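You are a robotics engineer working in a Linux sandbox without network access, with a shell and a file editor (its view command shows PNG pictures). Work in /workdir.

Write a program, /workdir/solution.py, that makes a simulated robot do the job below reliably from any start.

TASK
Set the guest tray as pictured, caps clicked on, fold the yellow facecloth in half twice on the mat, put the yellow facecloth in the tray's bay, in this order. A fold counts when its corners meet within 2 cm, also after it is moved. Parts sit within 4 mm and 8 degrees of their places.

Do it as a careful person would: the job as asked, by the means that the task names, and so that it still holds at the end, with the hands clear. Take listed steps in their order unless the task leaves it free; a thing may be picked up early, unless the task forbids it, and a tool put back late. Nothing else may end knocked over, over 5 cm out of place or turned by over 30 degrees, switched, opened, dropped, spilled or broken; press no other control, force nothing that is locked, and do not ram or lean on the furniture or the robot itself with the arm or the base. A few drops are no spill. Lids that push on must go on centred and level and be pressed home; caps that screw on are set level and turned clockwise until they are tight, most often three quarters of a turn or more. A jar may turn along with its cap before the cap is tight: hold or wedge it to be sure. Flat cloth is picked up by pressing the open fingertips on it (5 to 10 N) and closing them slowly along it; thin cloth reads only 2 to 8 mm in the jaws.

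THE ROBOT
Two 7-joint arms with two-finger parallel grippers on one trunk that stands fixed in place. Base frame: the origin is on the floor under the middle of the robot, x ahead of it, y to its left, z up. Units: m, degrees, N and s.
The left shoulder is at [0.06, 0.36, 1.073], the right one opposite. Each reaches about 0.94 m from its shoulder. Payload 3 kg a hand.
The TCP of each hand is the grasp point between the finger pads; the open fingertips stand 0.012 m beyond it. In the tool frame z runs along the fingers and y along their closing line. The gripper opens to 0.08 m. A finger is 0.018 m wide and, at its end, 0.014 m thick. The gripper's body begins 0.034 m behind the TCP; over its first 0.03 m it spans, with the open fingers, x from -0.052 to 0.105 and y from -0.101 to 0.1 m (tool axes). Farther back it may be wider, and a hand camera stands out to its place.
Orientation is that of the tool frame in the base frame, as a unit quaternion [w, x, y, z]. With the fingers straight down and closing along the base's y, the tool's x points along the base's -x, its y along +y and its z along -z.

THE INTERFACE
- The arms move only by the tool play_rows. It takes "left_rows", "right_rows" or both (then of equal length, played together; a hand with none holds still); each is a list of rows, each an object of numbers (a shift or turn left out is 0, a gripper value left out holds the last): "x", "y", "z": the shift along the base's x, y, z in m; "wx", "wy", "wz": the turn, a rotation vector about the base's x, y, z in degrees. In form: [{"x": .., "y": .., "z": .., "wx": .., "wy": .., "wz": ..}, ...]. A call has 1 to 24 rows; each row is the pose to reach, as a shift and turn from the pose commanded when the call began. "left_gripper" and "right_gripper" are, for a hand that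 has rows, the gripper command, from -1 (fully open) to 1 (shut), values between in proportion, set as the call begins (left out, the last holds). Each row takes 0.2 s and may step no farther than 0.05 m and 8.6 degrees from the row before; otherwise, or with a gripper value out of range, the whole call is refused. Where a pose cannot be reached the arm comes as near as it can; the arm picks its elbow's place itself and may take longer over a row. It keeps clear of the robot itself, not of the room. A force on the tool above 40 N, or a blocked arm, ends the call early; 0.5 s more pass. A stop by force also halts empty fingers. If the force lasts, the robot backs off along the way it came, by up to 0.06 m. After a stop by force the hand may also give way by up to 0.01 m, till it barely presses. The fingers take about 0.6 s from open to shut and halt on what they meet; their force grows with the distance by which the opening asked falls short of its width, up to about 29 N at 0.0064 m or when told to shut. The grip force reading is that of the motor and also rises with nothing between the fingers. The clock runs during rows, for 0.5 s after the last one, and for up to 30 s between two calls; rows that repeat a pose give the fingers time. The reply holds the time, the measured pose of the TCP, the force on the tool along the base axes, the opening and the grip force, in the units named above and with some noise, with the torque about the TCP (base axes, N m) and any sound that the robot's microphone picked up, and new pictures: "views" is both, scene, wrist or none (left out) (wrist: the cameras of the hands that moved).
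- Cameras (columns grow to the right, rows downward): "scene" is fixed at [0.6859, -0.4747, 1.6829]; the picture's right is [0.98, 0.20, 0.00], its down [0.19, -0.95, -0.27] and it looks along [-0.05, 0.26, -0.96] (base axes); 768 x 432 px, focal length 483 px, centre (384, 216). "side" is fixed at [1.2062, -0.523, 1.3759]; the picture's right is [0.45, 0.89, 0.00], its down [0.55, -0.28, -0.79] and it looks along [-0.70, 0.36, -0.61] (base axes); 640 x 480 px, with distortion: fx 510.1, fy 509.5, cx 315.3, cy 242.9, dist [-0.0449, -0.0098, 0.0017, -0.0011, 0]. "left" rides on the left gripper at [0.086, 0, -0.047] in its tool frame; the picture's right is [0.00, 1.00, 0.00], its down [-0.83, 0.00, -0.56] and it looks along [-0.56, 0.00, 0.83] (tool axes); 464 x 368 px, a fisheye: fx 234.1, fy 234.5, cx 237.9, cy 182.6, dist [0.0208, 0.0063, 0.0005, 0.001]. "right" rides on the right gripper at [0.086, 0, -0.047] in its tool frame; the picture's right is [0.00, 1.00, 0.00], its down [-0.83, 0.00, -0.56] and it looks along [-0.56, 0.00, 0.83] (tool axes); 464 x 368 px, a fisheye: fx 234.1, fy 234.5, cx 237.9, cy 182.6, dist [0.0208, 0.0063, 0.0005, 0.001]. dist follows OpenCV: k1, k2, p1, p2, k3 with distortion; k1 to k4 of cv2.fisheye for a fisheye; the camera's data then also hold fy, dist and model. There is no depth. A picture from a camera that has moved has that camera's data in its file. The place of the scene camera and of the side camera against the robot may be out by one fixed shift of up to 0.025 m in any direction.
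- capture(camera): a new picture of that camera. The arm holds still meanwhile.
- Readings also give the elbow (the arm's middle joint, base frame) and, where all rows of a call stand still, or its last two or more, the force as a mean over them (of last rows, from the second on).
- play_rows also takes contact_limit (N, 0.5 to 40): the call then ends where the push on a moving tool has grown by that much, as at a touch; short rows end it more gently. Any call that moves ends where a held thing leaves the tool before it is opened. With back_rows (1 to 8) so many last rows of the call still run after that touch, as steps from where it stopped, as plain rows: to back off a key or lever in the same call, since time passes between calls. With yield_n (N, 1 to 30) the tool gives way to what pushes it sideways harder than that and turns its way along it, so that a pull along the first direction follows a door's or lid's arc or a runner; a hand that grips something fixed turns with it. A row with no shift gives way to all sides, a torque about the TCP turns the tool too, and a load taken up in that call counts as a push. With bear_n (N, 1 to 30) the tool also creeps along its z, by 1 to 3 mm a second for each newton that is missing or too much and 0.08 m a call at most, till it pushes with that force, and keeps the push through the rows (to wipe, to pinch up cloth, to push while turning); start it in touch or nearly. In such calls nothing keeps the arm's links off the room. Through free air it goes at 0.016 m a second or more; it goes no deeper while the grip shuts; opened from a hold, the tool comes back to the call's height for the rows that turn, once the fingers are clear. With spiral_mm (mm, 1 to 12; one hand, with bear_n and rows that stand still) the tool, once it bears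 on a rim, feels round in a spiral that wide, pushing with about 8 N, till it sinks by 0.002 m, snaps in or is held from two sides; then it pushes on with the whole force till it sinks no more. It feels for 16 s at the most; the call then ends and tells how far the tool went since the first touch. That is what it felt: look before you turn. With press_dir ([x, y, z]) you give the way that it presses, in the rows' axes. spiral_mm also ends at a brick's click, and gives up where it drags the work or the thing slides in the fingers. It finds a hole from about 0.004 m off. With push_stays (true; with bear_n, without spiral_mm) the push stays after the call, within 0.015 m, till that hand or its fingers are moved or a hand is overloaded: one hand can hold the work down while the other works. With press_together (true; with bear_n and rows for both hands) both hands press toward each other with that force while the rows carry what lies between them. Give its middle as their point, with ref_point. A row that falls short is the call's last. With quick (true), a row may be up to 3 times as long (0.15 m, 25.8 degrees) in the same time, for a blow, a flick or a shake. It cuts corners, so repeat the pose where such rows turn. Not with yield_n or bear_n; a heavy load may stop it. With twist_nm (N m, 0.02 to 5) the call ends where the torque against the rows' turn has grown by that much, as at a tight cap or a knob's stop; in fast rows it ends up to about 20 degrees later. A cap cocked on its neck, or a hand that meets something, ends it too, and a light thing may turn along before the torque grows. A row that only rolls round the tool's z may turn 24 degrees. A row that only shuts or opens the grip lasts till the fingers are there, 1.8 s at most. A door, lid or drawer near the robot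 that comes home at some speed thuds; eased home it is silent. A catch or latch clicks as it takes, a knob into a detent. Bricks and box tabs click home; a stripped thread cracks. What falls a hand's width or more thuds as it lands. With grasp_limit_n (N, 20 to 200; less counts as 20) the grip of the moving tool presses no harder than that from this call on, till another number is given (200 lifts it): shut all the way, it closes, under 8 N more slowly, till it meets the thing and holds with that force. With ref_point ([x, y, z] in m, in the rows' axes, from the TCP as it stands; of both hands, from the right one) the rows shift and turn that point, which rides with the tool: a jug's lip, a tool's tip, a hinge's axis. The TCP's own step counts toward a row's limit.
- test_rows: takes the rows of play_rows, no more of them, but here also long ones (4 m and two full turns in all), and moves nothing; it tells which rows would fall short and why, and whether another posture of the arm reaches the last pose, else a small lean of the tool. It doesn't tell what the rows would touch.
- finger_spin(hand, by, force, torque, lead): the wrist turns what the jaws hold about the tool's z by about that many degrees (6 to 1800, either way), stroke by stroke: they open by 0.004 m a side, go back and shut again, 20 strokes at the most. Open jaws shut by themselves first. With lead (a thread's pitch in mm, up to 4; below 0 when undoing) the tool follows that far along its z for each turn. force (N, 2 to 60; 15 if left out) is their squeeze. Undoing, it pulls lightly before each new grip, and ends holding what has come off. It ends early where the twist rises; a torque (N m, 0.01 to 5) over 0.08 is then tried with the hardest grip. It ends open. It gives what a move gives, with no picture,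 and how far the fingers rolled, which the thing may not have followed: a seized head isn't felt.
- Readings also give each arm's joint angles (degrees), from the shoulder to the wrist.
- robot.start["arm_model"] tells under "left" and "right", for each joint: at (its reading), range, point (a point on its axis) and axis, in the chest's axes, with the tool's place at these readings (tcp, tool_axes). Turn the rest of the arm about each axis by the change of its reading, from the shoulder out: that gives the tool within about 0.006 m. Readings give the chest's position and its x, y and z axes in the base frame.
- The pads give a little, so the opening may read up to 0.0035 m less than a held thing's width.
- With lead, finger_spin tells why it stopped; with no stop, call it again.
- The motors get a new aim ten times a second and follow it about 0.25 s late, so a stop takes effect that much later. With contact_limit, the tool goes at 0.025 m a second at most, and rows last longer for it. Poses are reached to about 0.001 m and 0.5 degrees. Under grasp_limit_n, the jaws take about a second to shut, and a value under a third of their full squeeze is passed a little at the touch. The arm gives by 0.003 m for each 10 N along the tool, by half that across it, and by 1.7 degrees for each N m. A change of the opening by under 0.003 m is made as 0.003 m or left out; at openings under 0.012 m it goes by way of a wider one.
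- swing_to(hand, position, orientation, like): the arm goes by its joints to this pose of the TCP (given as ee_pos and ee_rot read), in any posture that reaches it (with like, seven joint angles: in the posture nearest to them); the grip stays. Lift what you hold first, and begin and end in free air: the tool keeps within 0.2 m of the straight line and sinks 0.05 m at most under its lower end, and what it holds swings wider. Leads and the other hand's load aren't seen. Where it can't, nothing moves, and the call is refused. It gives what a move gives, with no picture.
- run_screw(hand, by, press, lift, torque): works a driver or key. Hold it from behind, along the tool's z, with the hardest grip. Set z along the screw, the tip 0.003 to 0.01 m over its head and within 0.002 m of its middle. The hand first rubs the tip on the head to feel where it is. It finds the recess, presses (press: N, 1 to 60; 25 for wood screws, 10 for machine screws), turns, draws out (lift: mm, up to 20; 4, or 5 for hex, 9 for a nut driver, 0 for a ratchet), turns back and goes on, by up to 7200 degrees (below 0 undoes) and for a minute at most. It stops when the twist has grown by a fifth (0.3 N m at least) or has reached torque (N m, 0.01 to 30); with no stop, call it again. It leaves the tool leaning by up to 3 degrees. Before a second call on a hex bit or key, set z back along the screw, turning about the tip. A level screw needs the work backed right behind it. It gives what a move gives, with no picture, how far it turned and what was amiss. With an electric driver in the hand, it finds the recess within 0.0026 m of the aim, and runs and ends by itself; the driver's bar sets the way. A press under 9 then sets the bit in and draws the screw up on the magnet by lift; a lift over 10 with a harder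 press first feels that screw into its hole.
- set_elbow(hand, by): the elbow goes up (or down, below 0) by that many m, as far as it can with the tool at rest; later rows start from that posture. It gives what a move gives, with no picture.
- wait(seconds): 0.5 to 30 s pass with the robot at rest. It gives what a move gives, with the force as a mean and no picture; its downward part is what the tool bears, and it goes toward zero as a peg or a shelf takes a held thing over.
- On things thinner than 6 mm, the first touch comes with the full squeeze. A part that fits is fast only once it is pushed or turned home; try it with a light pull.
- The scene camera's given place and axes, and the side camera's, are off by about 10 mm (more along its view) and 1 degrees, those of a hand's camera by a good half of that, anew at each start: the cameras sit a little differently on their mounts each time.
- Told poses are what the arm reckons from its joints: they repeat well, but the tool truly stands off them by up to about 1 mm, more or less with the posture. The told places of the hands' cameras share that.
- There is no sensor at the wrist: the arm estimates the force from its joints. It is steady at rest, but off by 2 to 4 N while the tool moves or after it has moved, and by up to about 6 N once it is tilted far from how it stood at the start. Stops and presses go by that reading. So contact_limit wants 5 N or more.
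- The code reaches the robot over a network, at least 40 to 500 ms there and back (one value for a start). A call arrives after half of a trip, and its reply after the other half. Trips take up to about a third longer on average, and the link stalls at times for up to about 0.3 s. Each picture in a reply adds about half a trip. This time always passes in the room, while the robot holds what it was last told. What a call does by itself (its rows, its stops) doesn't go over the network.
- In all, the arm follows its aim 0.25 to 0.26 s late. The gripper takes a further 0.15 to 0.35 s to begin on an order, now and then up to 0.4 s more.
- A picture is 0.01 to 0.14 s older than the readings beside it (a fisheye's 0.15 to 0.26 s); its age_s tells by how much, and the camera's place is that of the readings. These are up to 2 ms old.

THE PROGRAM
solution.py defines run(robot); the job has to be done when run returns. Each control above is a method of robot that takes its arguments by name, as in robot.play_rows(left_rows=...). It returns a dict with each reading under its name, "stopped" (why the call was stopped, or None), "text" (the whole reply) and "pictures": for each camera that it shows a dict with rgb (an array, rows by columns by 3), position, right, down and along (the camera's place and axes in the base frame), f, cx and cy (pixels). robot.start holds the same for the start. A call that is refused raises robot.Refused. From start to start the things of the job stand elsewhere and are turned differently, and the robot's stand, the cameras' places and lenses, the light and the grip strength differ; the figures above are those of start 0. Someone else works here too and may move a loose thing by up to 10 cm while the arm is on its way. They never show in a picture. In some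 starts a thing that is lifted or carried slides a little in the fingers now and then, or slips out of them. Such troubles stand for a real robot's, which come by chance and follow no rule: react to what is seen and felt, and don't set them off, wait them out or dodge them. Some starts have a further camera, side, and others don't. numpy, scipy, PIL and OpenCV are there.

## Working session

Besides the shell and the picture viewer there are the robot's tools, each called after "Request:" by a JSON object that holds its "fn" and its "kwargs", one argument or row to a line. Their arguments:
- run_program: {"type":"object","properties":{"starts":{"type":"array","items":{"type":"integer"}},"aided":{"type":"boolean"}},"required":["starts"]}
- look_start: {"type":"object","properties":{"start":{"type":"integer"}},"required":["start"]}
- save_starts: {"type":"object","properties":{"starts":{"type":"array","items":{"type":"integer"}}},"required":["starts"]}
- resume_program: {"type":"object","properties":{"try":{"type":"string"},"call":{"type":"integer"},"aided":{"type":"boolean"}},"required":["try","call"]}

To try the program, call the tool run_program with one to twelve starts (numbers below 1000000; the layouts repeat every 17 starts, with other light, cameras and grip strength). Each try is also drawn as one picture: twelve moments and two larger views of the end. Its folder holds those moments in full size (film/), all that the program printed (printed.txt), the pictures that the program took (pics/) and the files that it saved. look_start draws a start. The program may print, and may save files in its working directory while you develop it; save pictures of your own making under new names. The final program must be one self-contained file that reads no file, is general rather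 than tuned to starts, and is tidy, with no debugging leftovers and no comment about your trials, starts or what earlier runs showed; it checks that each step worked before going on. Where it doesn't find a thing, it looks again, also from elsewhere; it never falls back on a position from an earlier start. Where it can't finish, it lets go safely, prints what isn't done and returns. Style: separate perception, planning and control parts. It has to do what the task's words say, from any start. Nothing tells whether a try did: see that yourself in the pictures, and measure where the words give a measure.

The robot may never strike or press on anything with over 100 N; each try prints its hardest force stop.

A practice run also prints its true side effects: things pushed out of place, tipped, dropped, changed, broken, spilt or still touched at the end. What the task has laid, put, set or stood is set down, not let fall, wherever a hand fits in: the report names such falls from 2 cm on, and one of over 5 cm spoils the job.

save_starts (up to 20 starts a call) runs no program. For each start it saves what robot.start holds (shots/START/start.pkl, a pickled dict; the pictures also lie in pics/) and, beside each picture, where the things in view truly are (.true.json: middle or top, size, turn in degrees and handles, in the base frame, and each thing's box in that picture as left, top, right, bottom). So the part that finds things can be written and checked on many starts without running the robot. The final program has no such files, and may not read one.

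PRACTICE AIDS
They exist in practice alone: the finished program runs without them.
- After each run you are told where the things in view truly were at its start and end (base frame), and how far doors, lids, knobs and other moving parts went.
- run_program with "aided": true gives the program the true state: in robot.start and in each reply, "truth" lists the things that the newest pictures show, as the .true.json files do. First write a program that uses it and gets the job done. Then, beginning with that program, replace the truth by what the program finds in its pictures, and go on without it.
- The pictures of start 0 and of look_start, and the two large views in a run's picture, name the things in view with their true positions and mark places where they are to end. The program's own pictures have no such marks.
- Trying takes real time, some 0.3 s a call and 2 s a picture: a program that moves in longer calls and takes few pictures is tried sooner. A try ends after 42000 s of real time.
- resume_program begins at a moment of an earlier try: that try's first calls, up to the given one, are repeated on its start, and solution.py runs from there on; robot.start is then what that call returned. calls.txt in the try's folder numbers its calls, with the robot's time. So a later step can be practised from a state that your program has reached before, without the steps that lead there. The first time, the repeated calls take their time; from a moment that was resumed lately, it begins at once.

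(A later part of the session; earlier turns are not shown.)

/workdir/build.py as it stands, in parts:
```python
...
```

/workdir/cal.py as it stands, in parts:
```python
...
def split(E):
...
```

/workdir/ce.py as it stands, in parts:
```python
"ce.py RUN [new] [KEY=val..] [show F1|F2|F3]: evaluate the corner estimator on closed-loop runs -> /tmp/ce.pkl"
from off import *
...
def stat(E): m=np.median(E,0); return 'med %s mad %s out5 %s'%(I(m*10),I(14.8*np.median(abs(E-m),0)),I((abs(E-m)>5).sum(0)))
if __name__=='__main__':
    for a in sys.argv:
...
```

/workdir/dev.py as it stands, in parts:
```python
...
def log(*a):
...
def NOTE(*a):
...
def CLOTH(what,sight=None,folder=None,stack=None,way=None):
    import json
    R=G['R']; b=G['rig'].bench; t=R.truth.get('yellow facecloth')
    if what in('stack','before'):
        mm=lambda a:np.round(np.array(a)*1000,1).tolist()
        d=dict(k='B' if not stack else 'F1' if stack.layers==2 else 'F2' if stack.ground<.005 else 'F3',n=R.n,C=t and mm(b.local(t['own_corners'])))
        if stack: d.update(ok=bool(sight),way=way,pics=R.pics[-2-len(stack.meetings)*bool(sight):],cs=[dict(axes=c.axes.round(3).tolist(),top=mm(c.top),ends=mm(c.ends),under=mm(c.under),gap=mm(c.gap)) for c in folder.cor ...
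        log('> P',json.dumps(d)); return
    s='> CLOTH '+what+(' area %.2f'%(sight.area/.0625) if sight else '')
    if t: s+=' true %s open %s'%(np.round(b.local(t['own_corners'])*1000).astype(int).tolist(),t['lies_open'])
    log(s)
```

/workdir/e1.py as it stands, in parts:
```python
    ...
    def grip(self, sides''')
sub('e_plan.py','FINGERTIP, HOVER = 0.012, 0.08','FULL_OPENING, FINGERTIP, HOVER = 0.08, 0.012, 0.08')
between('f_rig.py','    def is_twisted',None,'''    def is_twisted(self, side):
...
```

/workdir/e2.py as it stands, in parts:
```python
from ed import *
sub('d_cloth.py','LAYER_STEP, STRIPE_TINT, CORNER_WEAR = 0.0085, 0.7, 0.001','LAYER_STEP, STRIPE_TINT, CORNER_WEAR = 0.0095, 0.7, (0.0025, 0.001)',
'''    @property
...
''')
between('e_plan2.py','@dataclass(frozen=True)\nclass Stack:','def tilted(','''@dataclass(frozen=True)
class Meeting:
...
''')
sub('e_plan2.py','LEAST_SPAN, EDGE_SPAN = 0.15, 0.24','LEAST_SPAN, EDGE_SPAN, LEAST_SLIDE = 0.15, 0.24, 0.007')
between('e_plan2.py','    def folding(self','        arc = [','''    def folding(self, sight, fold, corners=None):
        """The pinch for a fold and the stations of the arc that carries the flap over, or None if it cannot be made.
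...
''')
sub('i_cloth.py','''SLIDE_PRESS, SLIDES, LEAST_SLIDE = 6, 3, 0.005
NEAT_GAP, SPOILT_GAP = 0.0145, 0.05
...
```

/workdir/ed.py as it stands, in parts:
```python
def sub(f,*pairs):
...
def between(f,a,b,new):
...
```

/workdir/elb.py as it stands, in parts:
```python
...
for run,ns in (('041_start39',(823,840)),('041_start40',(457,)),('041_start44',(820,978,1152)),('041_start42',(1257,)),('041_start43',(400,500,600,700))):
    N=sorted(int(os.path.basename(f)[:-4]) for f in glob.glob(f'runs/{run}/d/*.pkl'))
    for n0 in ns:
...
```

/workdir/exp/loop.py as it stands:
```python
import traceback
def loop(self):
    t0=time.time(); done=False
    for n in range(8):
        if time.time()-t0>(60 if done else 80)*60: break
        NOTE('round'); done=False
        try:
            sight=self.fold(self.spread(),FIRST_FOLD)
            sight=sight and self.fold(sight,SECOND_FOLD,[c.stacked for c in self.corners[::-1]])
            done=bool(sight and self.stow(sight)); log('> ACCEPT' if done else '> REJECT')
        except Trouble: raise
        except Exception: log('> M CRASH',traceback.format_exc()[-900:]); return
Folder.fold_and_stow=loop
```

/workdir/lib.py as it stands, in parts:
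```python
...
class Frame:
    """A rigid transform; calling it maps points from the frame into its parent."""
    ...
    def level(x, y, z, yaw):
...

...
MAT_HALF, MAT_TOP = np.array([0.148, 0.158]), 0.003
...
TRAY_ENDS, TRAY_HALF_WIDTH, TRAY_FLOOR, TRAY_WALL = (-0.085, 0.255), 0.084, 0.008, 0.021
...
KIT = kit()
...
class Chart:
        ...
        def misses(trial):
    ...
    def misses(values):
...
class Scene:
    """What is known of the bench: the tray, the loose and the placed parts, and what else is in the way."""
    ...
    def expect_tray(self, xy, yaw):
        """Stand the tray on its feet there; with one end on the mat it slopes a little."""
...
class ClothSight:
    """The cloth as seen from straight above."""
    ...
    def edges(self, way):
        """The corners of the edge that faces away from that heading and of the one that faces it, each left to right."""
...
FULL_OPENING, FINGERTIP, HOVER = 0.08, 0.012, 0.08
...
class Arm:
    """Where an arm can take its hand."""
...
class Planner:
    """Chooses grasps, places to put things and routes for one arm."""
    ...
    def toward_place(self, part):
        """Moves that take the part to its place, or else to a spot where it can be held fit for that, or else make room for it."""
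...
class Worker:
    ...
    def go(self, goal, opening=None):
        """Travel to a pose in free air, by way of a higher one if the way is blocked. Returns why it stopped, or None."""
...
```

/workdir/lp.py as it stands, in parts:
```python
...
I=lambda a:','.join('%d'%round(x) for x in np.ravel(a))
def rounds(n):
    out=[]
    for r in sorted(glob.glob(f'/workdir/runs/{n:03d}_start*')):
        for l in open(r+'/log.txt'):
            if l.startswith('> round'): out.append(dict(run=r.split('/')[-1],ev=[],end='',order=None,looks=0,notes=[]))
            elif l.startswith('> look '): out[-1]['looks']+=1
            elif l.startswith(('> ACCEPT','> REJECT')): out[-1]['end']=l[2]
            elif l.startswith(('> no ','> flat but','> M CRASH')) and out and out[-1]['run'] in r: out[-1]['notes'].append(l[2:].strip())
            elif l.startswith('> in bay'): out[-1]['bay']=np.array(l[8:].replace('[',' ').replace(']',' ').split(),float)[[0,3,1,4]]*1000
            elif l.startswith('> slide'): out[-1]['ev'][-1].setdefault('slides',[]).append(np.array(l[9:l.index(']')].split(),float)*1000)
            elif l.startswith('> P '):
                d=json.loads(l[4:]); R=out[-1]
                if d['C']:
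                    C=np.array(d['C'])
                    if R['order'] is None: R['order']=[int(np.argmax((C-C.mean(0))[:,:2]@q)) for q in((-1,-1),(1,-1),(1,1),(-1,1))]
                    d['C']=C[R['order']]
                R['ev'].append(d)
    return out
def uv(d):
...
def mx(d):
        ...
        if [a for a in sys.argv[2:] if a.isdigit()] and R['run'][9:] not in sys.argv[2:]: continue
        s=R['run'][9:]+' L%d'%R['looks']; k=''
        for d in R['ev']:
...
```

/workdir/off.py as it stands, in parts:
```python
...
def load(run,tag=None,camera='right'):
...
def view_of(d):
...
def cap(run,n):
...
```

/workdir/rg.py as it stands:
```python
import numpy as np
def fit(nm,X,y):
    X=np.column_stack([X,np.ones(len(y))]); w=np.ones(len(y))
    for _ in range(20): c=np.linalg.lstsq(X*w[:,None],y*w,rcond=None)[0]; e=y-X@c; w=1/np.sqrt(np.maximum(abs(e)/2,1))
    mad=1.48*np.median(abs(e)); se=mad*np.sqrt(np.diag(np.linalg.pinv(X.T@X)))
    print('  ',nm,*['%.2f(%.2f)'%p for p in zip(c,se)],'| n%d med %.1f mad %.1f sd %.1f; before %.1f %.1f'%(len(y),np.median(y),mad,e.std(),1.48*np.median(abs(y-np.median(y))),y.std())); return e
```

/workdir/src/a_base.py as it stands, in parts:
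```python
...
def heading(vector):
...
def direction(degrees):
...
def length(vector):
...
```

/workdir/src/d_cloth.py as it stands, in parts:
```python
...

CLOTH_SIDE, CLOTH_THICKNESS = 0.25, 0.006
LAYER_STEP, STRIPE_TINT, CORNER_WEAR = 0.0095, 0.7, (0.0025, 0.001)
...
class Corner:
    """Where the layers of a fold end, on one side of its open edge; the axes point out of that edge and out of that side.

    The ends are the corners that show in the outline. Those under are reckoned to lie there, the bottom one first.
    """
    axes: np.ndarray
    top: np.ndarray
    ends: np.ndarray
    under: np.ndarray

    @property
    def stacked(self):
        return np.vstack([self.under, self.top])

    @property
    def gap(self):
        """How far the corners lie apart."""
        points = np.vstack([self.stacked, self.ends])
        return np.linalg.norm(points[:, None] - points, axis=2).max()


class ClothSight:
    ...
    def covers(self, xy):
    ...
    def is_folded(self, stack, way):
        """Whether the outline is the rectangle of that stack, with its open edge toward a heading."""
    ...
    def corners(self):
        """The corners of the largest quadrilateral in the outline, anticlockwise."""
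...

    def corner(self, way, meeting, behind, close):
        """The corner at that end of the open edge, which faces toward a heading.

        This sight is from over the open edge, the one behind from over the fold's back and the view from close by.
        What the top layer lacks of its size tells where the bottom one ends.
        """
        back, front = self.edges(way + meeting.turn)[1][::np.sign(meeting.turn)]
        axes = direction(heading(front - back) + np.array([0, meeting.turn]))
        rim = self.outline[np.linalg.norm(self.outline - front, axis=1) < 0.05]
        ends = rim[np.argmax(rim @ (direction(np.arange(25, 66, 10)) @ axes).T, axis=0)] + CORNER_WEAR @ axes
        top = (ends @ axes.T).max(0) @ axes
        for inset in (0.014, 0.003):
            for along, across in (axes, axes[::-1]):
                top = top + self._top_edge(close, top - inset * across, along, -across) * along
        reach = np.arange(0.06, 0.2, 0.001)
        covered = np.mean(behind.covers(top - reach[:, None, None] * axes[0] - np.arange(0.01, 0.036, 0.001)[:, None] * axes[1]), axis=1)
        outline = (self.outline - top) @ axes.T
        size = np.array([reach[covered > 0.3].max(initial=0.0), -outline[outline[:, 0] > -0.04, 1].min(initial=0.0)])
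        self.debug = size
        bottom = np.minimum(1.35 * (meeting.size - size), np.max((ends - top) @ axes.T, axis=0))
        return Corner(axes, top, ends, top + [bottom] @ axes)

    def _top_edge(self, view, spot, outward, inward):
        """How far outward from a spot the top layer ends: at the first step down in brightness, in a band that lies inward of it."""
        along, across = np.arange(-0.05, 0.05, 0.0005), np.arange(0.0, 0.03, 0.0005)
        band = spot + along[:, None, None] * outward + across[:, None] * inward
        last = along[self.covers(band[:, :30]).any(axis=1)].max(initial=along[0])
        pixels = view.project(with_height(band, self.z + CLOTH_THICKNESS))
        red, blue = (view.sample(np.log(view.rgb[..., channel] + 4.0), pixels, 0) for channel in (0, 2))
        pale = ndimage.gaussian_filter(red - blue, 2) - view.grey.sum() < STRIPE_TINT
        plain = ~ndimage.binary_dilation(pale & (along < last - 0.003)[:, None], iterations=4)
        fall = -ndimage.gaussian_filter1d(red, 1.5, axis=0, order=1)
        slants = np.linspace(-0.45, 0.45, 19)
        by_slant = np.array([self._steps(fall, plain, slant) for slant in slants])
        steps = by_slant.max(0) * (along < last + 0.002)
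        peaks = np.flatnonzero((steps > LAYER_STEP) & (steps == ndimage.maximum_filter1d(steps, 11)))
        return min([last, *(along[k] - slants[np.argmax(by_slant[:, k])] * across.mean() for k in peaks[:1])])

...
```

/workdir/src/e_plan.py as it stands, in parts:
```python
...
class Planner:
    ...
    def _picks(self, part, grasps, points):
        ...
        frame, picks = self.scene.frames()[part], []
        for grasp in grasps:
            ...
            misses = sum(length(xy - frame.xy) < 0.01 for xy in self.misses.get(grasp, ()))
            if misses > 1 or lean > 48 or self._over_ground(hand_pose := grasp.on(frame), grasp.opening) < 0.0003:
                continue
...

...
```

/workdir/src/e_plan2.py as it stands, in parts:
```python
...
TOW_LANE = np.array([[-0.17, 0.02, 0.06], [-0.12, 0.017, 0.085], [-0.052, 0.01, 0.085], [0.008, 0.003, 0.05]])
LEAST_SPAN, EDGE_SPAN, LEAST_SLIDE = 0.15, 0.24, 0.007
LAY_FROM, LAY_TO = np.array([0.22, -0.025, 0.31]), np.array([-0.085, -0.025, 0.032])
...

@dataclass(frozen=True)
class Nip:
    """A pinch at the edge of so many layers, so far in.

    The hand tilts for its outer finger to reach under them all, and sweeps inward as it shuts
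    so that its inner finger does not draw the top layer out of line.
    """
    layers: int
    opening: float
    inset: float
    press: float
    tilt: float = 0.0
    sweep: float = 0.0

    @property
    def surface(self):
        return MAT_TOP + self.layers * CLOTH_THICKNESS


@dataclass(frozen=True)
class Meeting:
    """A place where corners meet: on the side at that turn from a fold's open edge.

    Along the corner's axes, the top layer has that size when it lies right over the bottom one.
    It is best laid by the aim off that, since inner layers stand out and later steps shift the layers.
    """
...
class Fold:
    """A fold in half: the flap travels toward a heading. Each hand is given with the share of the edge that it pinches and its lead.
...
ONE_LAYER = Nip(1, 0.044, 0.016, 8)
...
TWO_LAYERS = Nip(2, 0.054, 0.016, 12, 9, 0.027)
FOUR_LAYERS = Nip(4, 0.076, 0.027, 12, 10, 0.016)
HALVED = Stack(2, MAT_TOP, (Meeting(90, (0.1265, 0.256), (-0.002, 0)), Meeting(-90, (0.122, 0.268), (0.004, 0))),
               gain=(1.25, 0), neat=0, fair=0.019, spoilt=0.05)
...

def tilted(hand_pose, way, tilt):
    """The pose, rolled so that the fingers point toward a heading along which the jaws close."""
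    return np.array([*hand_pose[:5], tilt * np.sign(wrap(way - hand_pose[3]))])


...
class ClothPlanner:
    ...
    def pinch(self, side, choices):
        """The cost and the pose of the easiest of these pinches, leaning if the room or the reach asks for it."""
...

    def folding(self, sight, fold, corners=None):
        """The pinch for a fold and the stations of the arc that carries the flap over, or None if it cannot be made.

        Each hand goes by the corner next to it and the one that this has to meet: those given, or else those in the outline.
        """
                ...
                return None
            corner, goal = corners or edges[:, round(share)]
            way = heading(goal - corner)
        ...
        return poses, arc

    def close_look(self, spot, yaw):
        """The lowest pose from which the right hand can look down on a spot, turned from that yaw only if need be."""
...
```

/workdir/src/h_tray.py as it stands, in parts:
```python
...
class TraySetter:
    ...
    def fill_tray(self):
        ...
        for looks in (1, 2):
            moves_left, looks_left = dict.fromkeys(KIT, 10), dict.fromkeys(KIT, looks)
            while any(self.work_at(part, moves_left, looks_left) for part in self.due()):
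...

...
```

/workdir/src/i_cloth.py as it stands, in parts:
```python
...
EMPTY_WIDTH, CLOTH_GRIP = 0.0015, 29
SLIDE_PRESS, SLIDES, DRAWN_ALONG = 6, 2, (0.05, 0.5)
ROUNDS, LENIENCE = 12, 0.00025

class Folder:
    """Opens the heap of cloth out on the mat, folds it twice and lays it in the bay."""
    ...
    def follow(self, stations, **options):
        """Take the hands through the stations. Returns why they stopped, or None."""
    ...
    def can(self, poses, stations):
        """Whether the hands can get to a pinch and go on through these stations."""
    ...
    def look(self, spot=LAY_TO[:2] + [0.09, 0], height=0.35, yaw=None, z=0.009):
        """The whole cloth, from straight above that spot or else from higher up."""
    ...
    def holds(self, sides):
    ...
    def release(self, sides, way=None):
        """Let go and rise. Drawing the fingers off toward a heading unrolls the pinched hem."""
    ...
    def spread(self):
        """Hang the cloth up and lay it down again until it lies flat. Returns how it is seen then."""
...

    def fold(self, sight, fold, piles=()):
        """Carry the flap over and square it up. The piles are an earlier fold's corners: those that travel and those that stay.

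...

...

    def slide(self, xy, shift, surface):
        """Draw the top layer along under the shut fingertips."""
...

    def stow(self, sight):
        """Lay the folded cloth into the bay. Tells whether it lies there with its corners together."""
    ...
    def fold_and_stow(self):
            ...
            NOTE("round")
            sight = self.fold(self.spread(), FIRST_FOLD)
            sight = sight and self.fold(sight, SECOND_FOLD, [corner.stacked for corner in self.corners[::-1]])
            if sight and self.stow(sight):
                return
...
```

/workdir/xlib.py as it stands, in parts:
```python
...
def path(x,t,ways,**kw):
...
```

```bash
cd /workdir && cat > a23.py <<'E'
import lp,re,numpy as np
from rg import fit
from lp import I
for n in(42,43):
  X=[];W=[];N=[]
  for R in lp.rounds(n):
    B=[d for d in R['ev'] if d['k']=='B']; F=[d for d in R['ev'] if d['k']=='F1']
    if not F or lp.mx(F[0])>60: continue
    txt=open('runs/'+R['run']+'/log.txt').read(); seg=txt[txt.index(' #%d '%(B[0]['n']+1)):txt.index(' #%d '%F[0]['n'])]
    w=dict((a,(float(b),float(c))) for a,b,c in re.findall(r"\('(\w+)', ([\d.]+), ([\d.]+)\)",seg[seg.index('pinched'):].split('\n')[0]))
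    b,c=B[0]['C'],F[0]['C']; X.append(np.r_[(c[0]-b[0])[:2],(c[3]-b[3])[:2],(c[1]-b[0])[:2],(c[2]-b[3])[:2],c[1,2],c[2,2]]); W.append(np.r_[w['right'],w['left']]*1000); N.append((int(R['run'][9:]),(R['order'][0]+R['order'][1])%4==3))
  X=np.array(X);W=np.array(W);N=np.array(N); print(n,'botR botL topR topL zR zL'); print(np.median(X,0).round(1)); print(X.std(0).round(1))
  fit('botR x~w,z',W[:,:2],X[:,0]);fit('botL x',W[:,2:],X[:,2]); fit('topR x~bot,w,z,zc,dir',np.c_[X[:,0],W[:,:2],X[:,8],N[:,1]],X[:,4]); fit('topL x',np.c_[X[:,2],W[:,2:],X[:,9],N[:,1]],X[:,6])
  if n==43:
    for s in sorted(set(N[:,0])): print(s,s%17,*[I(x[[0,2,4,6]]) for x in X[N[:,0]==s]])
E
python a23.py
```

```text
42 botR botL topR topL zR zL
[12.  -2.1 11.   2.  16.3 -8.9  3.  -8.9 20.  18. ]
[3.1 2.1 4.  2.5 7.  3.4 8.1 3.5 4.5 4.9]
   botR x~w,z -0.01(0.18) 0.03(0.42) 11.15(8.03) | n69 med 12.0 mad 2.6 sd 3.1; before 2.2 3.1
   botL x 0.24(0.43) -1.49(0.79) 37.67(14.06) | n69 med 11.0 mad 4.5 sd 4.0; before 4.4 4.0
   topR x~bot,w,z,zc,dir 0.04(0.20) 0.36(0.36) -0.24(0.89) -0.30(0.15) -3.72(1.26) 27.02(17.84) | n69 med 16.3 mad 5.0 sd 6.6; before 5.3 7.0
   topL x 0.03(0.18) -2.04(0.57) 3.85(1.09) 0.16(0.16) -1.93(1.46) -60.34(20.79) | n69 med 3.0 mad 5.8 sd 7.0; before 5.8 8.1
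43 botR botL topR topL zR zL
[ 12.8  -1.4  12.7   2.5  17.  -10.6   0.9 -10.3  19.   20. ]
[2.9 2.2 3.4 2.  4.6 2.8 5.3 3.4 4.  5.7]
   botR x~w,z 0.68(0.43) -0.83(1.15) 24.48(21.18) | n58 med 12.9 mad 2.7 sd 2.8; before 2.0 2.9
   botL x 0.55(0.41) -1.26(0.43) 33.36(8.73) | n58 med 12.7 mad 2.7 sd 3.1; before 3.4 3.4
   topR x~bot,w,z,zc,dir 0.73(0.19) 0.89(0.65) -3.99(1.67) -0.01(0.14) 0.36(1.15) 78.50(30.79) | n58 med 17.0 mad 3.9 sd 4.0; before 5.2 4.6
   topL x -0.13(0.18) -1.39(0.68) -0.11(0.71) 0.35(0.11) -1.64(1.29) 5.31(14.94) | n58 med 0.9 mad 4.2 sd 4.6; before 4.5 5.3
68 0 12,8,17,5 8,13,5,-1 13,12,23,3 10,14,12,-2
70 2 14,12,12,3 14,13,17,1 15,15,25,-2 12,16,14,4
71 3 14,16,21,-2 13,6,26,-2 14,14,22,2 14,11,21,9
72 4 13,-1,17,2 10,17,18,-3 15,9,22,7 15,6,16,15 12,16,19,5 11,14,13,3 14,9,20,9
73 5 13,15,19,0 13,12,16,1 18,12,6,-9 14,10,19,10 10,15,14,-7
74 6 13,8,23,-4 15,13,21,3 14,9,16,-2 13,15,19,-8 7,14,21,8 13,14,18,-1
76 8 10,10,19,-3 11,13,15,-3 10,20,15,-1 13,16,21,10 8,8,13,-2
77 9 10,15,14,-1 12,13,13,7 12,14,19,-1 9,13,13,1 6,11,14,-1 12,14,13,6 14,11,20,4
79 11 15,16,19,4 15,13,14,-3 14,13,23,1 14,11,21,1 13,9,18,-2
80 12 13,12,16,-1 14,8,20,-6 16,10,23,9 4,14,12,1 13,8,23,7
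83 15 10,15,13,2 12,12,16,3 10,10,9,3 3,16,17,5 7,10,5,-15 9,15,13,-3
```

```bash
cd /workdir && cat > a24.py <<'E'
from ce import *
from rg import fit
def flat(a):
    run,n=a; N=sorted(int(os.path.basename(f)[:-4]) for f in glob.glob(f'runs/{run}/d/*.pkl')); p=[x for x in N if x<=n][-1]
    return ClothSight(view_of(cap(run,p))).edges(180)
if __name__=='__main__':
  RR=[(n,i,R) for n in(42,43) for i,R in enumerate(rounds(n)) if len(R['ev'])>1]
  if not os.path.exists('/tmp/flat.pkl'):
    with Pool(2) as p: pickle.dump(p.map(flat,[(R['run'],R['ev'][0]['n']) for n,i,R in RR]),open('/tmp/flat.pkl','wb'))
  E=pickle.load(open('/tmp/flat.pkl','rb')); rows=pickle.load(open('/tmp/ce.pkl','rb'))
  print('flat corner err',stat(np.array([(e.reshape(4,2)*1000-R['ev'][0]['C'][[1,2,0,3],:2]).ravel() for e,(n,i,R) in zip(E,RR)])))
  e={(n,i):x for x,(n,i,R) in zip(E,RR)}
  for j in(0,1):
    S=[r for r in rows if r['k']=='F1' and r['j']==j]
    prior=np.array([(e[int(r['run'][:3]),r['d']['rnd']][1][j]-r['c'].top)@r['c'].axes.T for r in S])*1000
    size=np.array([r['dbg'] for r in S])*1000; out=np.array([((r['c'].ends-r['c'].top)@r['c'].axes.T).max(0) for r in S])*1000; B=np.array([(r['C'][0,:2]-r['C'][-1,:2])@r['c'].axes.T for r in S])*1000
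    for a in(0,1): fit('F1 %d %s prior'%(j,'uv'[a]),prior[:,a],B[:,a]); fit('    unit',prior[:,:0],B[:,a]-prior[:,a]); fit('    prior,size,out',np.c_[prior[:,a],size[:,a]-size[:,a].mean(),out[:,a]],B[:,a])
  S=[r for r in rows if r['k']=='F2']
  prior=np.array([(e[int(r['run'][:3]),r['d']['rnd']][1][0]-r['c'].top)@r['c'].axes.T for r in S])*1000
  size=np.array([r['dbg'] for r in S])*1000; out=np.array([((r['c'].ends-r['c'].top)@r['c'].axes.T).max(0) for r in S])*1000; B=np.array([(r['C'][0,:2]-r['C'][-1,:2])@r['c'].axes.T for r in S])*1000
  for a in(0,1): fit('F2 %s prior'%('uv'[a]),prior[:,a],B[:,a]); fit('    unit',prior[:,:0],B[:,a]-prior[:,a]); fit('    prior,size,out',np.c_[prior[:,a],size[:,a]-size[:,a].mean(),out[:,a]],B[:,a])
  D=[]
  for n,i,R in RR:
    B=[d for d in R['ev'] if d['k']=='B']; F=[d for d in R['ev'] if d['k']=='F2']
    if F and mx(F[0])<50: D.append((F[0]['C']-B[1]['C'])[:2,:2].ravel())
  print('bottom pile moves in F2',stat(np.array(D)))
E
./py a24.py
```

```text
flat corner err med -20,23,-9,-13,16,15,12,3 mad 14,18,12,16,19,14,17,16 out5 2,0,4,0,1,1,3,3
   F1 0 u prior 0.51(0.04) -4.15(0.62) | n196 med 4.1 mad 3.3 sd 5.1; before 3.7 6.2
       unit -12.71(0.31) | n196 med -12.7 mad 4.3 sd 6.0; before 4.3 6.0
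       prior,size,out 0.11(0.04) 0.08(0.09) 0.60(0.06) -0.46(0.71) | n196 med 4.1 mad 2.7 sd 4.2; before 3.7 6.2
   F1 0 v prior 0.59(0.03) 0.10(0.49) | n196 med -7.7 mad 2.2 sd 2.5; before 3.4 3.5
       unit 5.47(0.17) | n196 med 5.4 mad 2.4 sd 3.2; before 2.4 3.2
       prior,size,out 0.21(0.04) -0.70(0.06) -0.39(0.07) -4.50(0.57) | n196 med -7.7 mad 1.8 sd 1.9; before 3.4 3.5
   F1 1 u prior 0.93(0.04) -12.82(0.31) | n196 med -8.6 mad 3.7 sd 4.7; before 7.1 8.3
       unit -13.14(0.28) | n196 med -13.4 mad 4.0 sd 4.7; before 3.8 4.7
       prior,size,out 0.88(0.06) -0.15(0.10) -0.28(0.08) -11.81(0.47) | n196 med -8.6 mad 3.4 sd 4.8; before 7.1 8.3
   F1 1 v prior 0.55(0.05) 6.37(0.49) | n196 med 12.4 mad 2.4 sd 2.7; before 3.2 3.3
       unit 1.71(0.19) | n196 med 1.7 mad 2.7 sd 3.2; before 2.7 3.2
       prior,size,out 0.19(0.06) 0.11(0.07) 0.46(0.05) 5.58(0.55) | n196 med 12.4 mad 2.2 sd 2.2; before 3.2 3.3
   F2 u prior 0.80(0.02) 3.62(0.20) | n192 med 2.1 mad 2.7 sd 3.6; before 5.0 8.4
       unit 4.03(0.21) | n192 med 4.1 mad 3.0 sd 4.2; before 2.9 4.2
       prior,size,out 0.64(0.03) -0.41(0.07) -0.09(0.05) 4.69(0.81) | n192 med 2.1 mad 2.4 sd 3.6; before 5.0 8.4
   F2 v prior 0.71(0.02) -5.93(0.32) | n192 med 4.9 mad 2.7 sd 4.4; before 4.8 7.2
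       unit -10.01(0.25) | n192 med -10.1 mad 3.4 sd 5.5; before 3.4 5.5
       prior,size,out 0.54(0.04) -0.29(0.06) 0.02(0.06) -3.86(0.55) | n192 med 4.9 mad 3.0 sd 4.0; before 4.8 7.2
bottom pile moves in F2 med 0,0,-20,0 mad 0,0,15,10 out5 0,0,1,0
```

```bash
cd /workdir && python a17.py 43; cat > a25.py <<'E'
import lp,re,numpy as np
from rg import fit
from lp import I
for key in('F2','F3'):
  out=[]
  for n in(43,):
   for R in lp.rounds(n):
    ev=R['ev']; k=[i for i,d in enumerate(ev) if d['k']==key]
    if not k: continue
    a,b=ev[k[0]-1],ev[k[0]]; txt=open('runs/'+R['run']+'/log.txt').read(); seg=txt[txt.index(' #%d '%(a['n']+1)):txt.index(' #%d '%b['n'])]
    w=re.search(r"pinched \('right', ([\d.]+), ([\d.]+)",seg); after=seg[w.end():]; W=re.findall(r' w([\d.]+)',after); F=re.findall(r' F(\[.*?\])',after)
    j=[i for i,x in enumerate(W) if float(x)>25][0]
    out.append((lp.uv(b)[0][2]-(lp.uv(a)[0][2] if key=='F3' else 0),R['run'][9:],float(w[1])*1000,float(w[2])*1000,float(W[j-1]),eval(F[j-1])[2],eval(F[j])[2],eval(F[j+1])[2]))
  print(key,*['%d:%s(%.1f,%.0f,%.1f|%d,%d,%d)'%o for o in sorted(out)])
E
python a25.py
```

```text
[ 18.1  57.1 -36.5  64.7  10.1   7.8  12.5 -10.9] [2.2 5.4 2.  3.7 1.9 1.8 2.6 4.8]
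   u4~pu,qu,w,w2 [ 0.35  0.25 -0.57 -0.57 14.29] mad 3.4 sd 6.4; before mad 4.2 sd 7.0
   u4~pu+qu [0.34 7.58] mad 3.9 sd 7.0; before mad 4.2 sd 7.0
70:20(9,8) 74:29(8,6) 77:13(9,7) 83:9(8,7)
   v4~pv,qv [-1.36  1.39 -4.36] mad 1.7 sd 2.2; before mad 5.5 sd 6.2
   v4~dv,du [ 1.36  0.12 -0.14] mad 2.0 sd 2.1; before mad 5.5 sd 6.2
   u3-u4~vl,pu,w [-0.27 -0.2   0.29 16.25] mad 2.1 sd 2.6; before mad 2.8 sd 2.9
   v3-v4~ul [1.15 6.03] mad 3.6 sd 3.2; before mad 6.6 sd 6.3
median resid 20.318133168783135 0.16941292012012
F2 -7:80(11.6,19,9.3|3,1,-1) -7:70(13.3,19,11.2|3,2,1) -5:76(12.8,19,12.2|2,0,0) -4:71(11.9,19,7.3|3,1,1) -3:83(12.5,20,9.2|0,0,0) -3:68(8.6,20,6.4|0,0,-1) -2:76(9.5,21,6.5|0,0,0) -2:80(12.2,19,11.9|2,1,0) -1:73(13.2,19,10.8|0,0,-1) -1:80(10.7,19,9.6|1,0,1) 0:73(13.4,19,10.1|-1,-1,-1) 0:73(7.9,20,6.7|0,-1,-1) 0:70(13.0,19,12.2|3,2,1) 0:68(9.6,22,6.7|0,0,0) 0:71(8.0,20,7.0|2,1,3) 0:71(11.5,19,10.9|2,1,0) 1:68(9.0,21,6.7|1,0,0) 1:72(9.2,22,6.2|0,0,0) 1:76(9.9,21,8.4|0,0,0) 1:77(10.9,20,6.5|-1,-1,-1) 2:68(9.3,20,6.1|0,0,-1) 2:83(13.2,20,8.6|0,-1,-2) 2:79(8.1,19,6.7|6,1,0) 2:74(9.5,20,6.6|0,0,-1) 2:77(9.9,21,6.2|-1,-2,-1) 3:72(8.4,21,6.2|0,0,-1) 3:83(8.3,20,6.6|0,0,0) 3:72(14.1,20,7.3|0,0,0) 3:76(11.1,20,6.3|0,0,0) 3:71(7.3,22,6.3|3,2,0) 4:72(8.0,21,6.2|0,0,-1) 5:73(7.2,20,6.2|0,-1,0) 5:77(9.0,20,6.2|0,0,-1) 6:80(8.1,20,6.7|2,0,0) 9:79(8.4,20,7.0|3,1,0) 10:83(8.6,20,7.9|1,0,-1) 10:83(8.9,20,8.3|2,0,-1) 10:83(9.2,21,7.9|0,0,-1) 10:74(11.9,20,7.7|0,0,-1) 15:77(9.0,21,7.4|3,0,-1) 21:70(9.0,19,8.3|2,0,1) 30:74(8.8,20,6.6|3,0,0) 85:73(6.7,20,6.7|1,0,-1)
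F3 -34:72(16.2,24,11.8|0,0,-1) -27:73(17.0,23,12.2|0,0,0) -17:77(17.0,23,12.4|0,0,-1) -16:83(15.8,24,11.6|0,1,1) -15:72(17.5,24,13.0|0,0,0) -13:83(14.2,24,11.2|1,2,0) -12:71(18.2,24,12.6|1,2,1) -12:79(18.5,24,12.9|1,3,0) -12:83(12.2,24,9.2|1,0,0) -11:80(18.0,24,12.5|0,0,-1) -9:80(17.1,24,14.2|0,0,0) -7:77(15.8,23,11.8|0,0,-1) -7:71(17.5,26,14.3|2,2,0) -6:73(16.1,24,13.0|-1,0,0) -6:68(16.3,24,12.2|0,0,0) -6:73(16.6,24,12.0|0,0,0) -5:76(14.7,24,12.8|1,1,0) -5:76(18.7,24,13.2|2,2,0) -5:77(17.0,23,12.4|0,0,0) -4:71(16.8,24,14.0|1,1,2) -4:70(16.2,24,12.6|0,1,0) -3:68(16.6,24,12.5|0,0,0) -3:68(18.2,23,12.5|0,-1,0) -3:68(17.6,24,12.5|0,0,0) -2:80(15.1,24,12.8|0,1,0) -2:72(18.5,22,15.7|0,0,0) -1:83(15.8,24,13.2|0,1,0) 0:73(18.0,24,13.2|0,0,0) 0:80(14.8,23,13.3|1,0,0) 0:76(19.5,23,15.3|0,1,0) 1:79(17.9,23,15.7|0,0,0) 4:70(16.6,23,15.1|0,0,0) 19:74(19.6,22,15.7|0,0,-2)
```

```bash
cd /workdir && cp -r src /tmp/src043 && python - <<'E'
from ed import *
between('d_cloth.py','    def corner(self, way, meeting, behind, close):','    def _top_edge','''    def corner(self, way, turn, close):
        """The corner on the side at that turn from the open edge, which faces toward a heading. The view is from close by."""
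        back, front = self.edges(way + turn)[1][::np.sign(turn)]
        axes = direction(heading(front - back) + np.array([0, turn]))
        rim = self.outline[np.linalg.norm(self.outline - front, axis=1) < 0.05]
        ends = rim[np.argmax(rim @ (direction(np.arange(25, 66, 10)) @ axes).T, axis=0)] + CORNER_WEAR @ axes
        top = (ends @ axes.T).max(0) @ axes
        for inset in (0.014, 0.003):
            for along, across in (axes, axes[::-1]):
                top = top + self._top_edge(close, top - inset * across, along, -across) * along
        return Corner(axes, top, ends)

    def bottom(self, corner):
        """Where the bottom layer ends, as seen from over the fold's back: it has what the top one lacks of its length."""
        reach, across = np.arange(0.06, 0.2, 0.001), np.arange(0.01, 0.036, 0.001)
        covered = self.covers(corner.top - reach[:, None, None] * corner.axes[0] - across[:, None] * corner.axes[1]).mean(axis=1)
        ahead, aside = np.max((corner.ends - corner.top) @ corner.axes.T, axis=0)
        self.debug = reach[covered > 0.3].max(initial=0.0)
        return corner.top + [[min(1.15 * (FLAP_LENGTH - reach[covered > 0.3].max(initial=0.0)), ahead), aside]] @ corner.axes

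''')
sub('d_cloth.py','CLOTH_SIDE, CLOTH_THICKNESS = 0.25, 0.006','CLOTH_SIDE, CLOTH_THICKNESS, FLAP_LENGTH = 0.25, 0.006, 0.1235',
'    under: np.ndarray\n','    under: np.ndarray = None\n')
between('e_plan2.py','@dataclass(frozen=True)\nclass Meeting:','@dataclass(frozen=True)\nclass Fold:','''@dataclass(frozen=True)
class Stack:
    """The folded cloth on a ground of that height. Its corners meet on the sides at some turns from its open edge.

    For each turn, the aim tells how far beyond the bottom corner the top one is best laid, since the inner layers stand out.
    Corners that are seen up to the fair gap apart will do.
    """
    layers: int
    ground: float
    aims: dict
    fair: float

    @property
    def surface(self):
        return self.ground + self.layers * CLOTH_THICKNESS

    def slides(self, corners):
        """The spots and shifts of the slides that bring the top corners to their aims. Sliding four layers back would ruck them."""
        for aim, corner in zip(self.aims.values(), corners):
            short = (corner.under[0] - corner.top) @ corner.axes[0] + aim
            if LEAST_SLIDE < (abs(short) if self.layers == 2 else short) < 0.08 / self.layers:
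                yield corner.top - [0.03 + np.clip(-short, 0, 0.025), 0.035] @ corner.axes, SLIDE_GAIN * short * corner.axes[0]


''')
between('e_plan2.py','HALVED = Stack','\n\ndef tilted','''HALVED = Stack(2, MAT_TOP, {90: -0.003, -90: 0.006}, 0.021)
QUARTERED = Stack(4, MAT_TOP, {-90: -0.002}, 0.018)
STOWED = Stack(4, TRAY_FLOOR, {-90: -0.005}, 0.0175)
FIRST_FOLD = Fold(180, (("right", 0.085, 0.052), ("left", 0.915, 0.065)), ONE_LAYER, 0.009, HALVED)
SECOND_FOLD = Fold(-90, (("right", 0.52, 0.042),), TWO_LAYERS, 0.0, QUARTERED)
''')
sub('e_plan2.py','LEAST_SPAN, EDGE_SPAN, LEAST_SLIDE = 0.15, 0.24, 0.007','LEAST_SPAN, EDGE_SPAN = 0.15, 0.24\nLEAST_SLIDE, SLIDE_GAIN = 0.007, 1.25')
between('i_cloth.py','    def fold(self, sight, fold, piles=()):','    def slide(self','''    def fold(self, sight, fold, unders, anchors=None):
        """Carry the flap over onto the corners that stay under it, and square it up. Returns how the cloth is seen then, or None."""
        plan = self.planner.folding(sight, fold, anchors)
        if plan is None or not self.can(*plan):
            NOTE("no fold plan", plan is None)
            return None
        poses, arc = plan
        CLOTH("before")
        carried = self.pinch(poses, fold.nip) and self.holds(poses) and not self.follow(arc, step=0.02, hold=1)
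        self.release(poses, fold.way if carried else None)
        return self.square_up(fold.stack, fold.way, sight.edges(fold.way)[1].mean(0), unders)

    def fold_twice(self, sight):
        """Fold the flat cloth, then lay the one pile of corners on the other. Returns how the cloth is seen then, or None."""
        if sight := self.fold(sight, FIRST_FOLD, (sight.edges(FIRST_FOLD.way)[1] + PINCH_DRAG)[:, None]):
            staying, going = (corner.stacked for corner in self.corners)
            sight = self.fold(sight, SECOND_FOLD, [staying], (going.mean(0), staying.mean(0)))
        return sight

    def inspect(self, stack, way, edge, unders):
        """Find the corners of the stack. Returns how it is seen, or None if the cloth is not folded so."""
        z = (stack.ground + 2 * stack.surface) / 3
        edge = edge + 0.035 * np.mean([direction(way + turn) for turn in stack.aims], axis=0)
        NOTE("inspect", stack.layers)
        behind = self.look(edge - 0.12 * direction(way), 0.27, way + 180, z) if unders is None else None
        sight = self.look(edge + 0.012 * direction(way), 0.27, way + 180, z)
        if not sight.is_folded(stack, way):
            return None
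        self.corners = []
        for k, turn in enumerate(stack.aims):
            spot = sight.edges(way)[1][int(turn < 0)] + 0.028 * direction(way + turn / 2)
            self.worker.go(self.planner.close_look(spot, way + 180), FULL_OPENING)
            self.corners.append(corner := sight.corner(way, turn, self.worker.look()))
            corner.under = behind.bottom(corner) if behind else unders[k]
        return sight

    def square_up(self, stack, way, edge, unders=None):
        """Slide the top layer until the corners meet. The open edge lies about there, facing toward a heading.

        The corners that lie under the flap may be known. Returns how the cloth is seen then, or None if sliding does not help.
        """
        for slides_left in range(SLIDES, -1, -1):
            sight = self.inspect(stack, way, edge, unders)
            CLOTH("stack", sight, self, stack, way)
            slides = list(stack.slides(self.corners)) if sight and slides_left else []
            if not slides:
                break
            for spot, shift in slides:
                self.slide(spot, shift, stack.surface)
        return sight if sight and max(corner.gap for corner in self.corners) < stack.fair + self.lenience else None

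''')
sub('i_cloth.py','SLIDE_PRESS, SLIDES, DRAWN_ALONG = 6, 2, (0.05, 0.5)\nROUNDS, LENIENCE = 12, 0.00025','PINCH_DRAG = np.array([[0.011, -0.003], [0.011, 0.002]])\nSLIDE_PRESS, SLIDES = 6, 2\nROUNDS, LENIENCE = 12, 0.00015',
'''            sight = self.fold(self.spread(), FIRST_FOLD)
            sight = sight and self.fold(sight, SECOND_FOLD, [corner.stacked for corner in self.corners[::-1]])
''','''            sight = self.fold_twice(self.spread())
''')
sub('e_plan2.py','def folding(self, sight, fold, corners=None):','def folding(self, sight, fold, anchors=None):',
'Each hand goes by the corner next to it and the one that this has to meet: those given, or else those in the outline.','Each hand goes by the corner next to it and the one that this has to meet: the anchors, or else those in the outline.',
'corner, goal = corners or','corner, goal = anchors or')
s=open('dev.py').read().replace("pics=R.pics[-2-len(stack.meetings)*bool(sight):]","pics=R.pics[-2-len(stack.aims)*bool(sight):]"); open('dev.py','w').write(s)
open('exp/loop.py','w').write('''import traceback,dataclasses,json
def loop(self):
    global SECOND_FOLD,FOUR_LAYERS
    t0=time.time(); done=False; rng=np.random.default_rng(int(abs(self.rig.bench.origin[0])*1e7))
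    for n in range(8):
        if time.time()-t0>(65 if done else 70)*60: break
        NOTE('round'); done=False
        P=dict(sweep=rng.choice([.027,.033,.039]),share=rng.choice([.52,.62]),sw4=rng.choice([.016,.02])); log('> PAR',json.dumps(P))
        SECOND_FOLD=dataclasses.replace(SECOND_FOLD,hands=(('right',P['share'],.042),),nip=dataclasses.replace(TWO_LAYERS,sweep=P['sweep'])); FOUR_LAYERS=dataclasses.replace(FOUR_LAYERS,sweep=P['sw4'])
        try:
            sight=self.fold_twice(self.spread())
            done=bool(sight and self.stow(sight)); log('> ACCEPT' if done else '> REJECT')
        except Trouble: raise
        except Exception: log('> M CRASH',traceback.format_exc()[-900:]); return
Folder.fold_and_stow=loop
''')
s=open('lp.py').read().replace("            elif l.startswith('> look ')","            elif l.startswith('> PAR '): out[-1]['par']=json.loads(l[6:])\n            elif l.startswith('> look ')").replace("+' L%d'%R['looks']; k=''","+' L%d'%R['looks']+(' p'+I([v*(1000 if abs(v)<.2 else 100 if v<1 else 1) for v in R['par'].values()]) if 'par' in R else ''); k=''"); open('lp.py','w').write(s)
E
python build.py exp/loop.py; grep -n "round\|> P " runs/043_start76/log.txt | head -3 | cut -c1-100; ls exp; cat exp/cl.py | head -30
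```

```text
628:> round
813:> P {"k": "B", "n": 339, "C": [[-124.0, -151.4, 11.0], [-120.3, 104.6, 11.0], [134.7, 103.9, 6.0
864:> P {"k": "F1", "n": 360, "C": [[-114.0, -153.4, 10.0], [-110.3, 105.6, 7.0], [-123.3, 91.6, 18.
cl.py
cloth1.py
collect.py
drop.py
fold1.py
loop.py
loopt.py
pinch1.py
queue
slide1.py
spread1.py
study.py
topple.py
tray.py
tray1.py
x.py
def tc(R,rig): return rig.bench.local(R.truth['yellow facecloth']['own_corners'])
def mm(a): return np.round(1000*np.asarray(a)).astype(int).tolist()
def resumed(robot,run='014_start9',n=91,rest=True):
    import pickle
    R=Rec(robot); rig=Rig(R); HOOK(R,rig); d=pickle.load(open(f'/workdir/runs/{run}/d/{n:03d}.pkl','rb'))
    rig.bench=Frame(*d['bench']); rig.mounts={k:Frame(*v) for k,v in d['mounts'].items()}; rig.greys=d['greys']
    w=Worker(rig); w.scene.expect_tray(TRAY_BESIDE_MAT,0)
    if rest: rest_left_arm(rig)
    return R,rig,w,Folder(w)
def pop():
    L=open('/workdir/exp/queue').read().strip().split('\n'); open('/workdir/exp/queue','w').write('\n'.join(L[1:])); log('> PARAMS',L[0]); return eval('dict(%s)'%L[0])
def layers(R,rig):
    G['order']=np.argsort(tc(R,rig)[:,2]).tolist(); return G['order']
def rel(R,rig,what):
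    C=tc(R,rig)[G['order']]; D=np.linalg.norm(C[:,None,:2]-C[None,:,:2],axis=2).max()
    log('> REL',what,'u',mm(C[0,1]-C[1:,1]),'v',mm(C[1:,0]-C[0,0]),'z',mm(C[:,2]),'max',mm(D),'at',mm(C[0,:2]))
def watch(rig,xy,z,yaw,pitch=15):
    "put the left camera there, looking toward yaw"
    axes=Frame.of_hand(pose((0,0),0,yaw,pitch)).axes; p=np.array([*xy,z])-axes@CAMERA_IN_HAND
    goal=pose(p,p[2],yaw,pitch); now=rig.pose('left'); h=max(now[2],goal[2]); rig.move('left',at_height(goal,h),goal,opening=FULL_OPENING,hold=1)
def snap(rig,tag): NOTE('snap',tag); rig.look('left')
```

```bash
cd /workdir && cat > smoke7.py <<'E'
from off import *
from lp import *
import lib,os,time
for R in [R for R in rounds(43) if R['end']=='A'][::4]:
    N=sorted(int(os.path.basename(f)[:-4]) for f in glob.glob(f"runs/{R['run']}/d/*.pkl")); flat=ClothSight(view_of(cap(R['run'],[x for x in N if x<=R['ev'][0]['n']][-1])))
    unders=(flat.edges(180)[1]+PINCH_DRAG)[:,None]
    for key,st in(('F1',HALVED),('F2',QUARTERED),('F3',STOWED)):
        d=[d for d in R['ev'] if d['k']==key][-1]; z=(st.ground+2*st.surface)/3
        b,s=[ClothSight(view_of(cap(R['run'],p)),z) for p in d['pics'][:2]]
        cs=[s.corner(d['way'],t,view_of(cap(R['run'],p))) for t,p in zip(st.aims,d['pics'][2:])]
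        for k,c in enumerate(cs): c.under=b.bottom(c) if key=='F3' else unders[k]
        unders=[cs[0].stacked]
        print(key,I([c.gap*1000 for c in cs]),round(mx(d)),[I(x*1000) for a,x in st.slides(cs)],end=' | ')
    print()
sc=Scene(); sc.expect_tray(np.array([-.068,.078]),0); 
for p in KIT[:2]: sc.placed[p]=Frame.level(*p.place,0)
sc.loose[KIT[2]]=Frame(np.array([.133,.092,.026]),np.array([[0,0,-1.],[0,1,0],[1,0,0]]))
for sh in((-.355,-.246),(-.117,-.548)):
  P=Planner(sc,Arm(np.array([*sh,.333])))
  for _ in range(5):
    t=time.time(); m=P.toward_place(KIT[2])
    if not m: print('none'); break
    m=m[0]; print(m.part.name,m.grasp.pose*[1000,1000,1000,1,1,1],m.grasp.width,m.grasp.end_pitch,round(m.goal.tilt),round(time.time()-t,1)); P.misses[m.grasp]+=[np.array([.133,.092])]*2
E
./py smoke7.py
```

```text
F1 11,19 17 [] | F2 16 14 [] | F3 12 10 [] | 
F1 13,14 16 ['10,0'] | F2 15 15 [] | F3 16 16 [] | 
F1 13,20 22 [] | F2 18 18 [] | F3 12 24 [] | 
F1 14,17 17 [] | F2 16 14 [] | F3 15 11 [] | 
F1 12,15 16 [] | F2 11 11 [] | F3 12 8 [] | 
cream bottle [  10.72    0.     16.      0.   -130.      0.  ] 0.03 -40 90 0.6
cream bottle [  12.71   -4.63   14.38  340.   -105.      0.  ] 0.03 -15 90 0.6
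cream bottle [  10.72    0.     16.      0.   -130.      0.  ] 0.03 -40 90 0.6
teal bottle [ 0.  0. 55.  0.  0.  0.] 0.03 None 0 1.5
teal bottle [ 0.  0. 55.  0.  0.  0.] 0.03 None 0 1.5
cream bottle [  10.72    0.     16.      0.   -130.      0.  ] 0.03 -40 90 0.6
cream bottle [  12.71   -4.63   14.38  340.   -105.      0.  ] 0.03 -15 90 0.6
cream bottle [  10.72    0.     16.      0.   -130.      0.  ] 0.03 -40 90 0.6
teal bottle [  0.   0.  55. 180.   0.   0.] 0.03 None 0 1.5
teal bottle [  0.   0.  55. 180.   0.   0.] 0.03 None 0 1.5
```

```bash
cd /workdir && python - <<'E'
from ed import *
sub('e_plan.py','if misses > 1 or lean','if misses > grasp.fitting or lean')
sub('h_tray.py','dict.fromkeys(KIT, 10)','dict.fromkeys(KIT, 14)')
E
python build.py exp/loop.py
```

```text
(no output)
```

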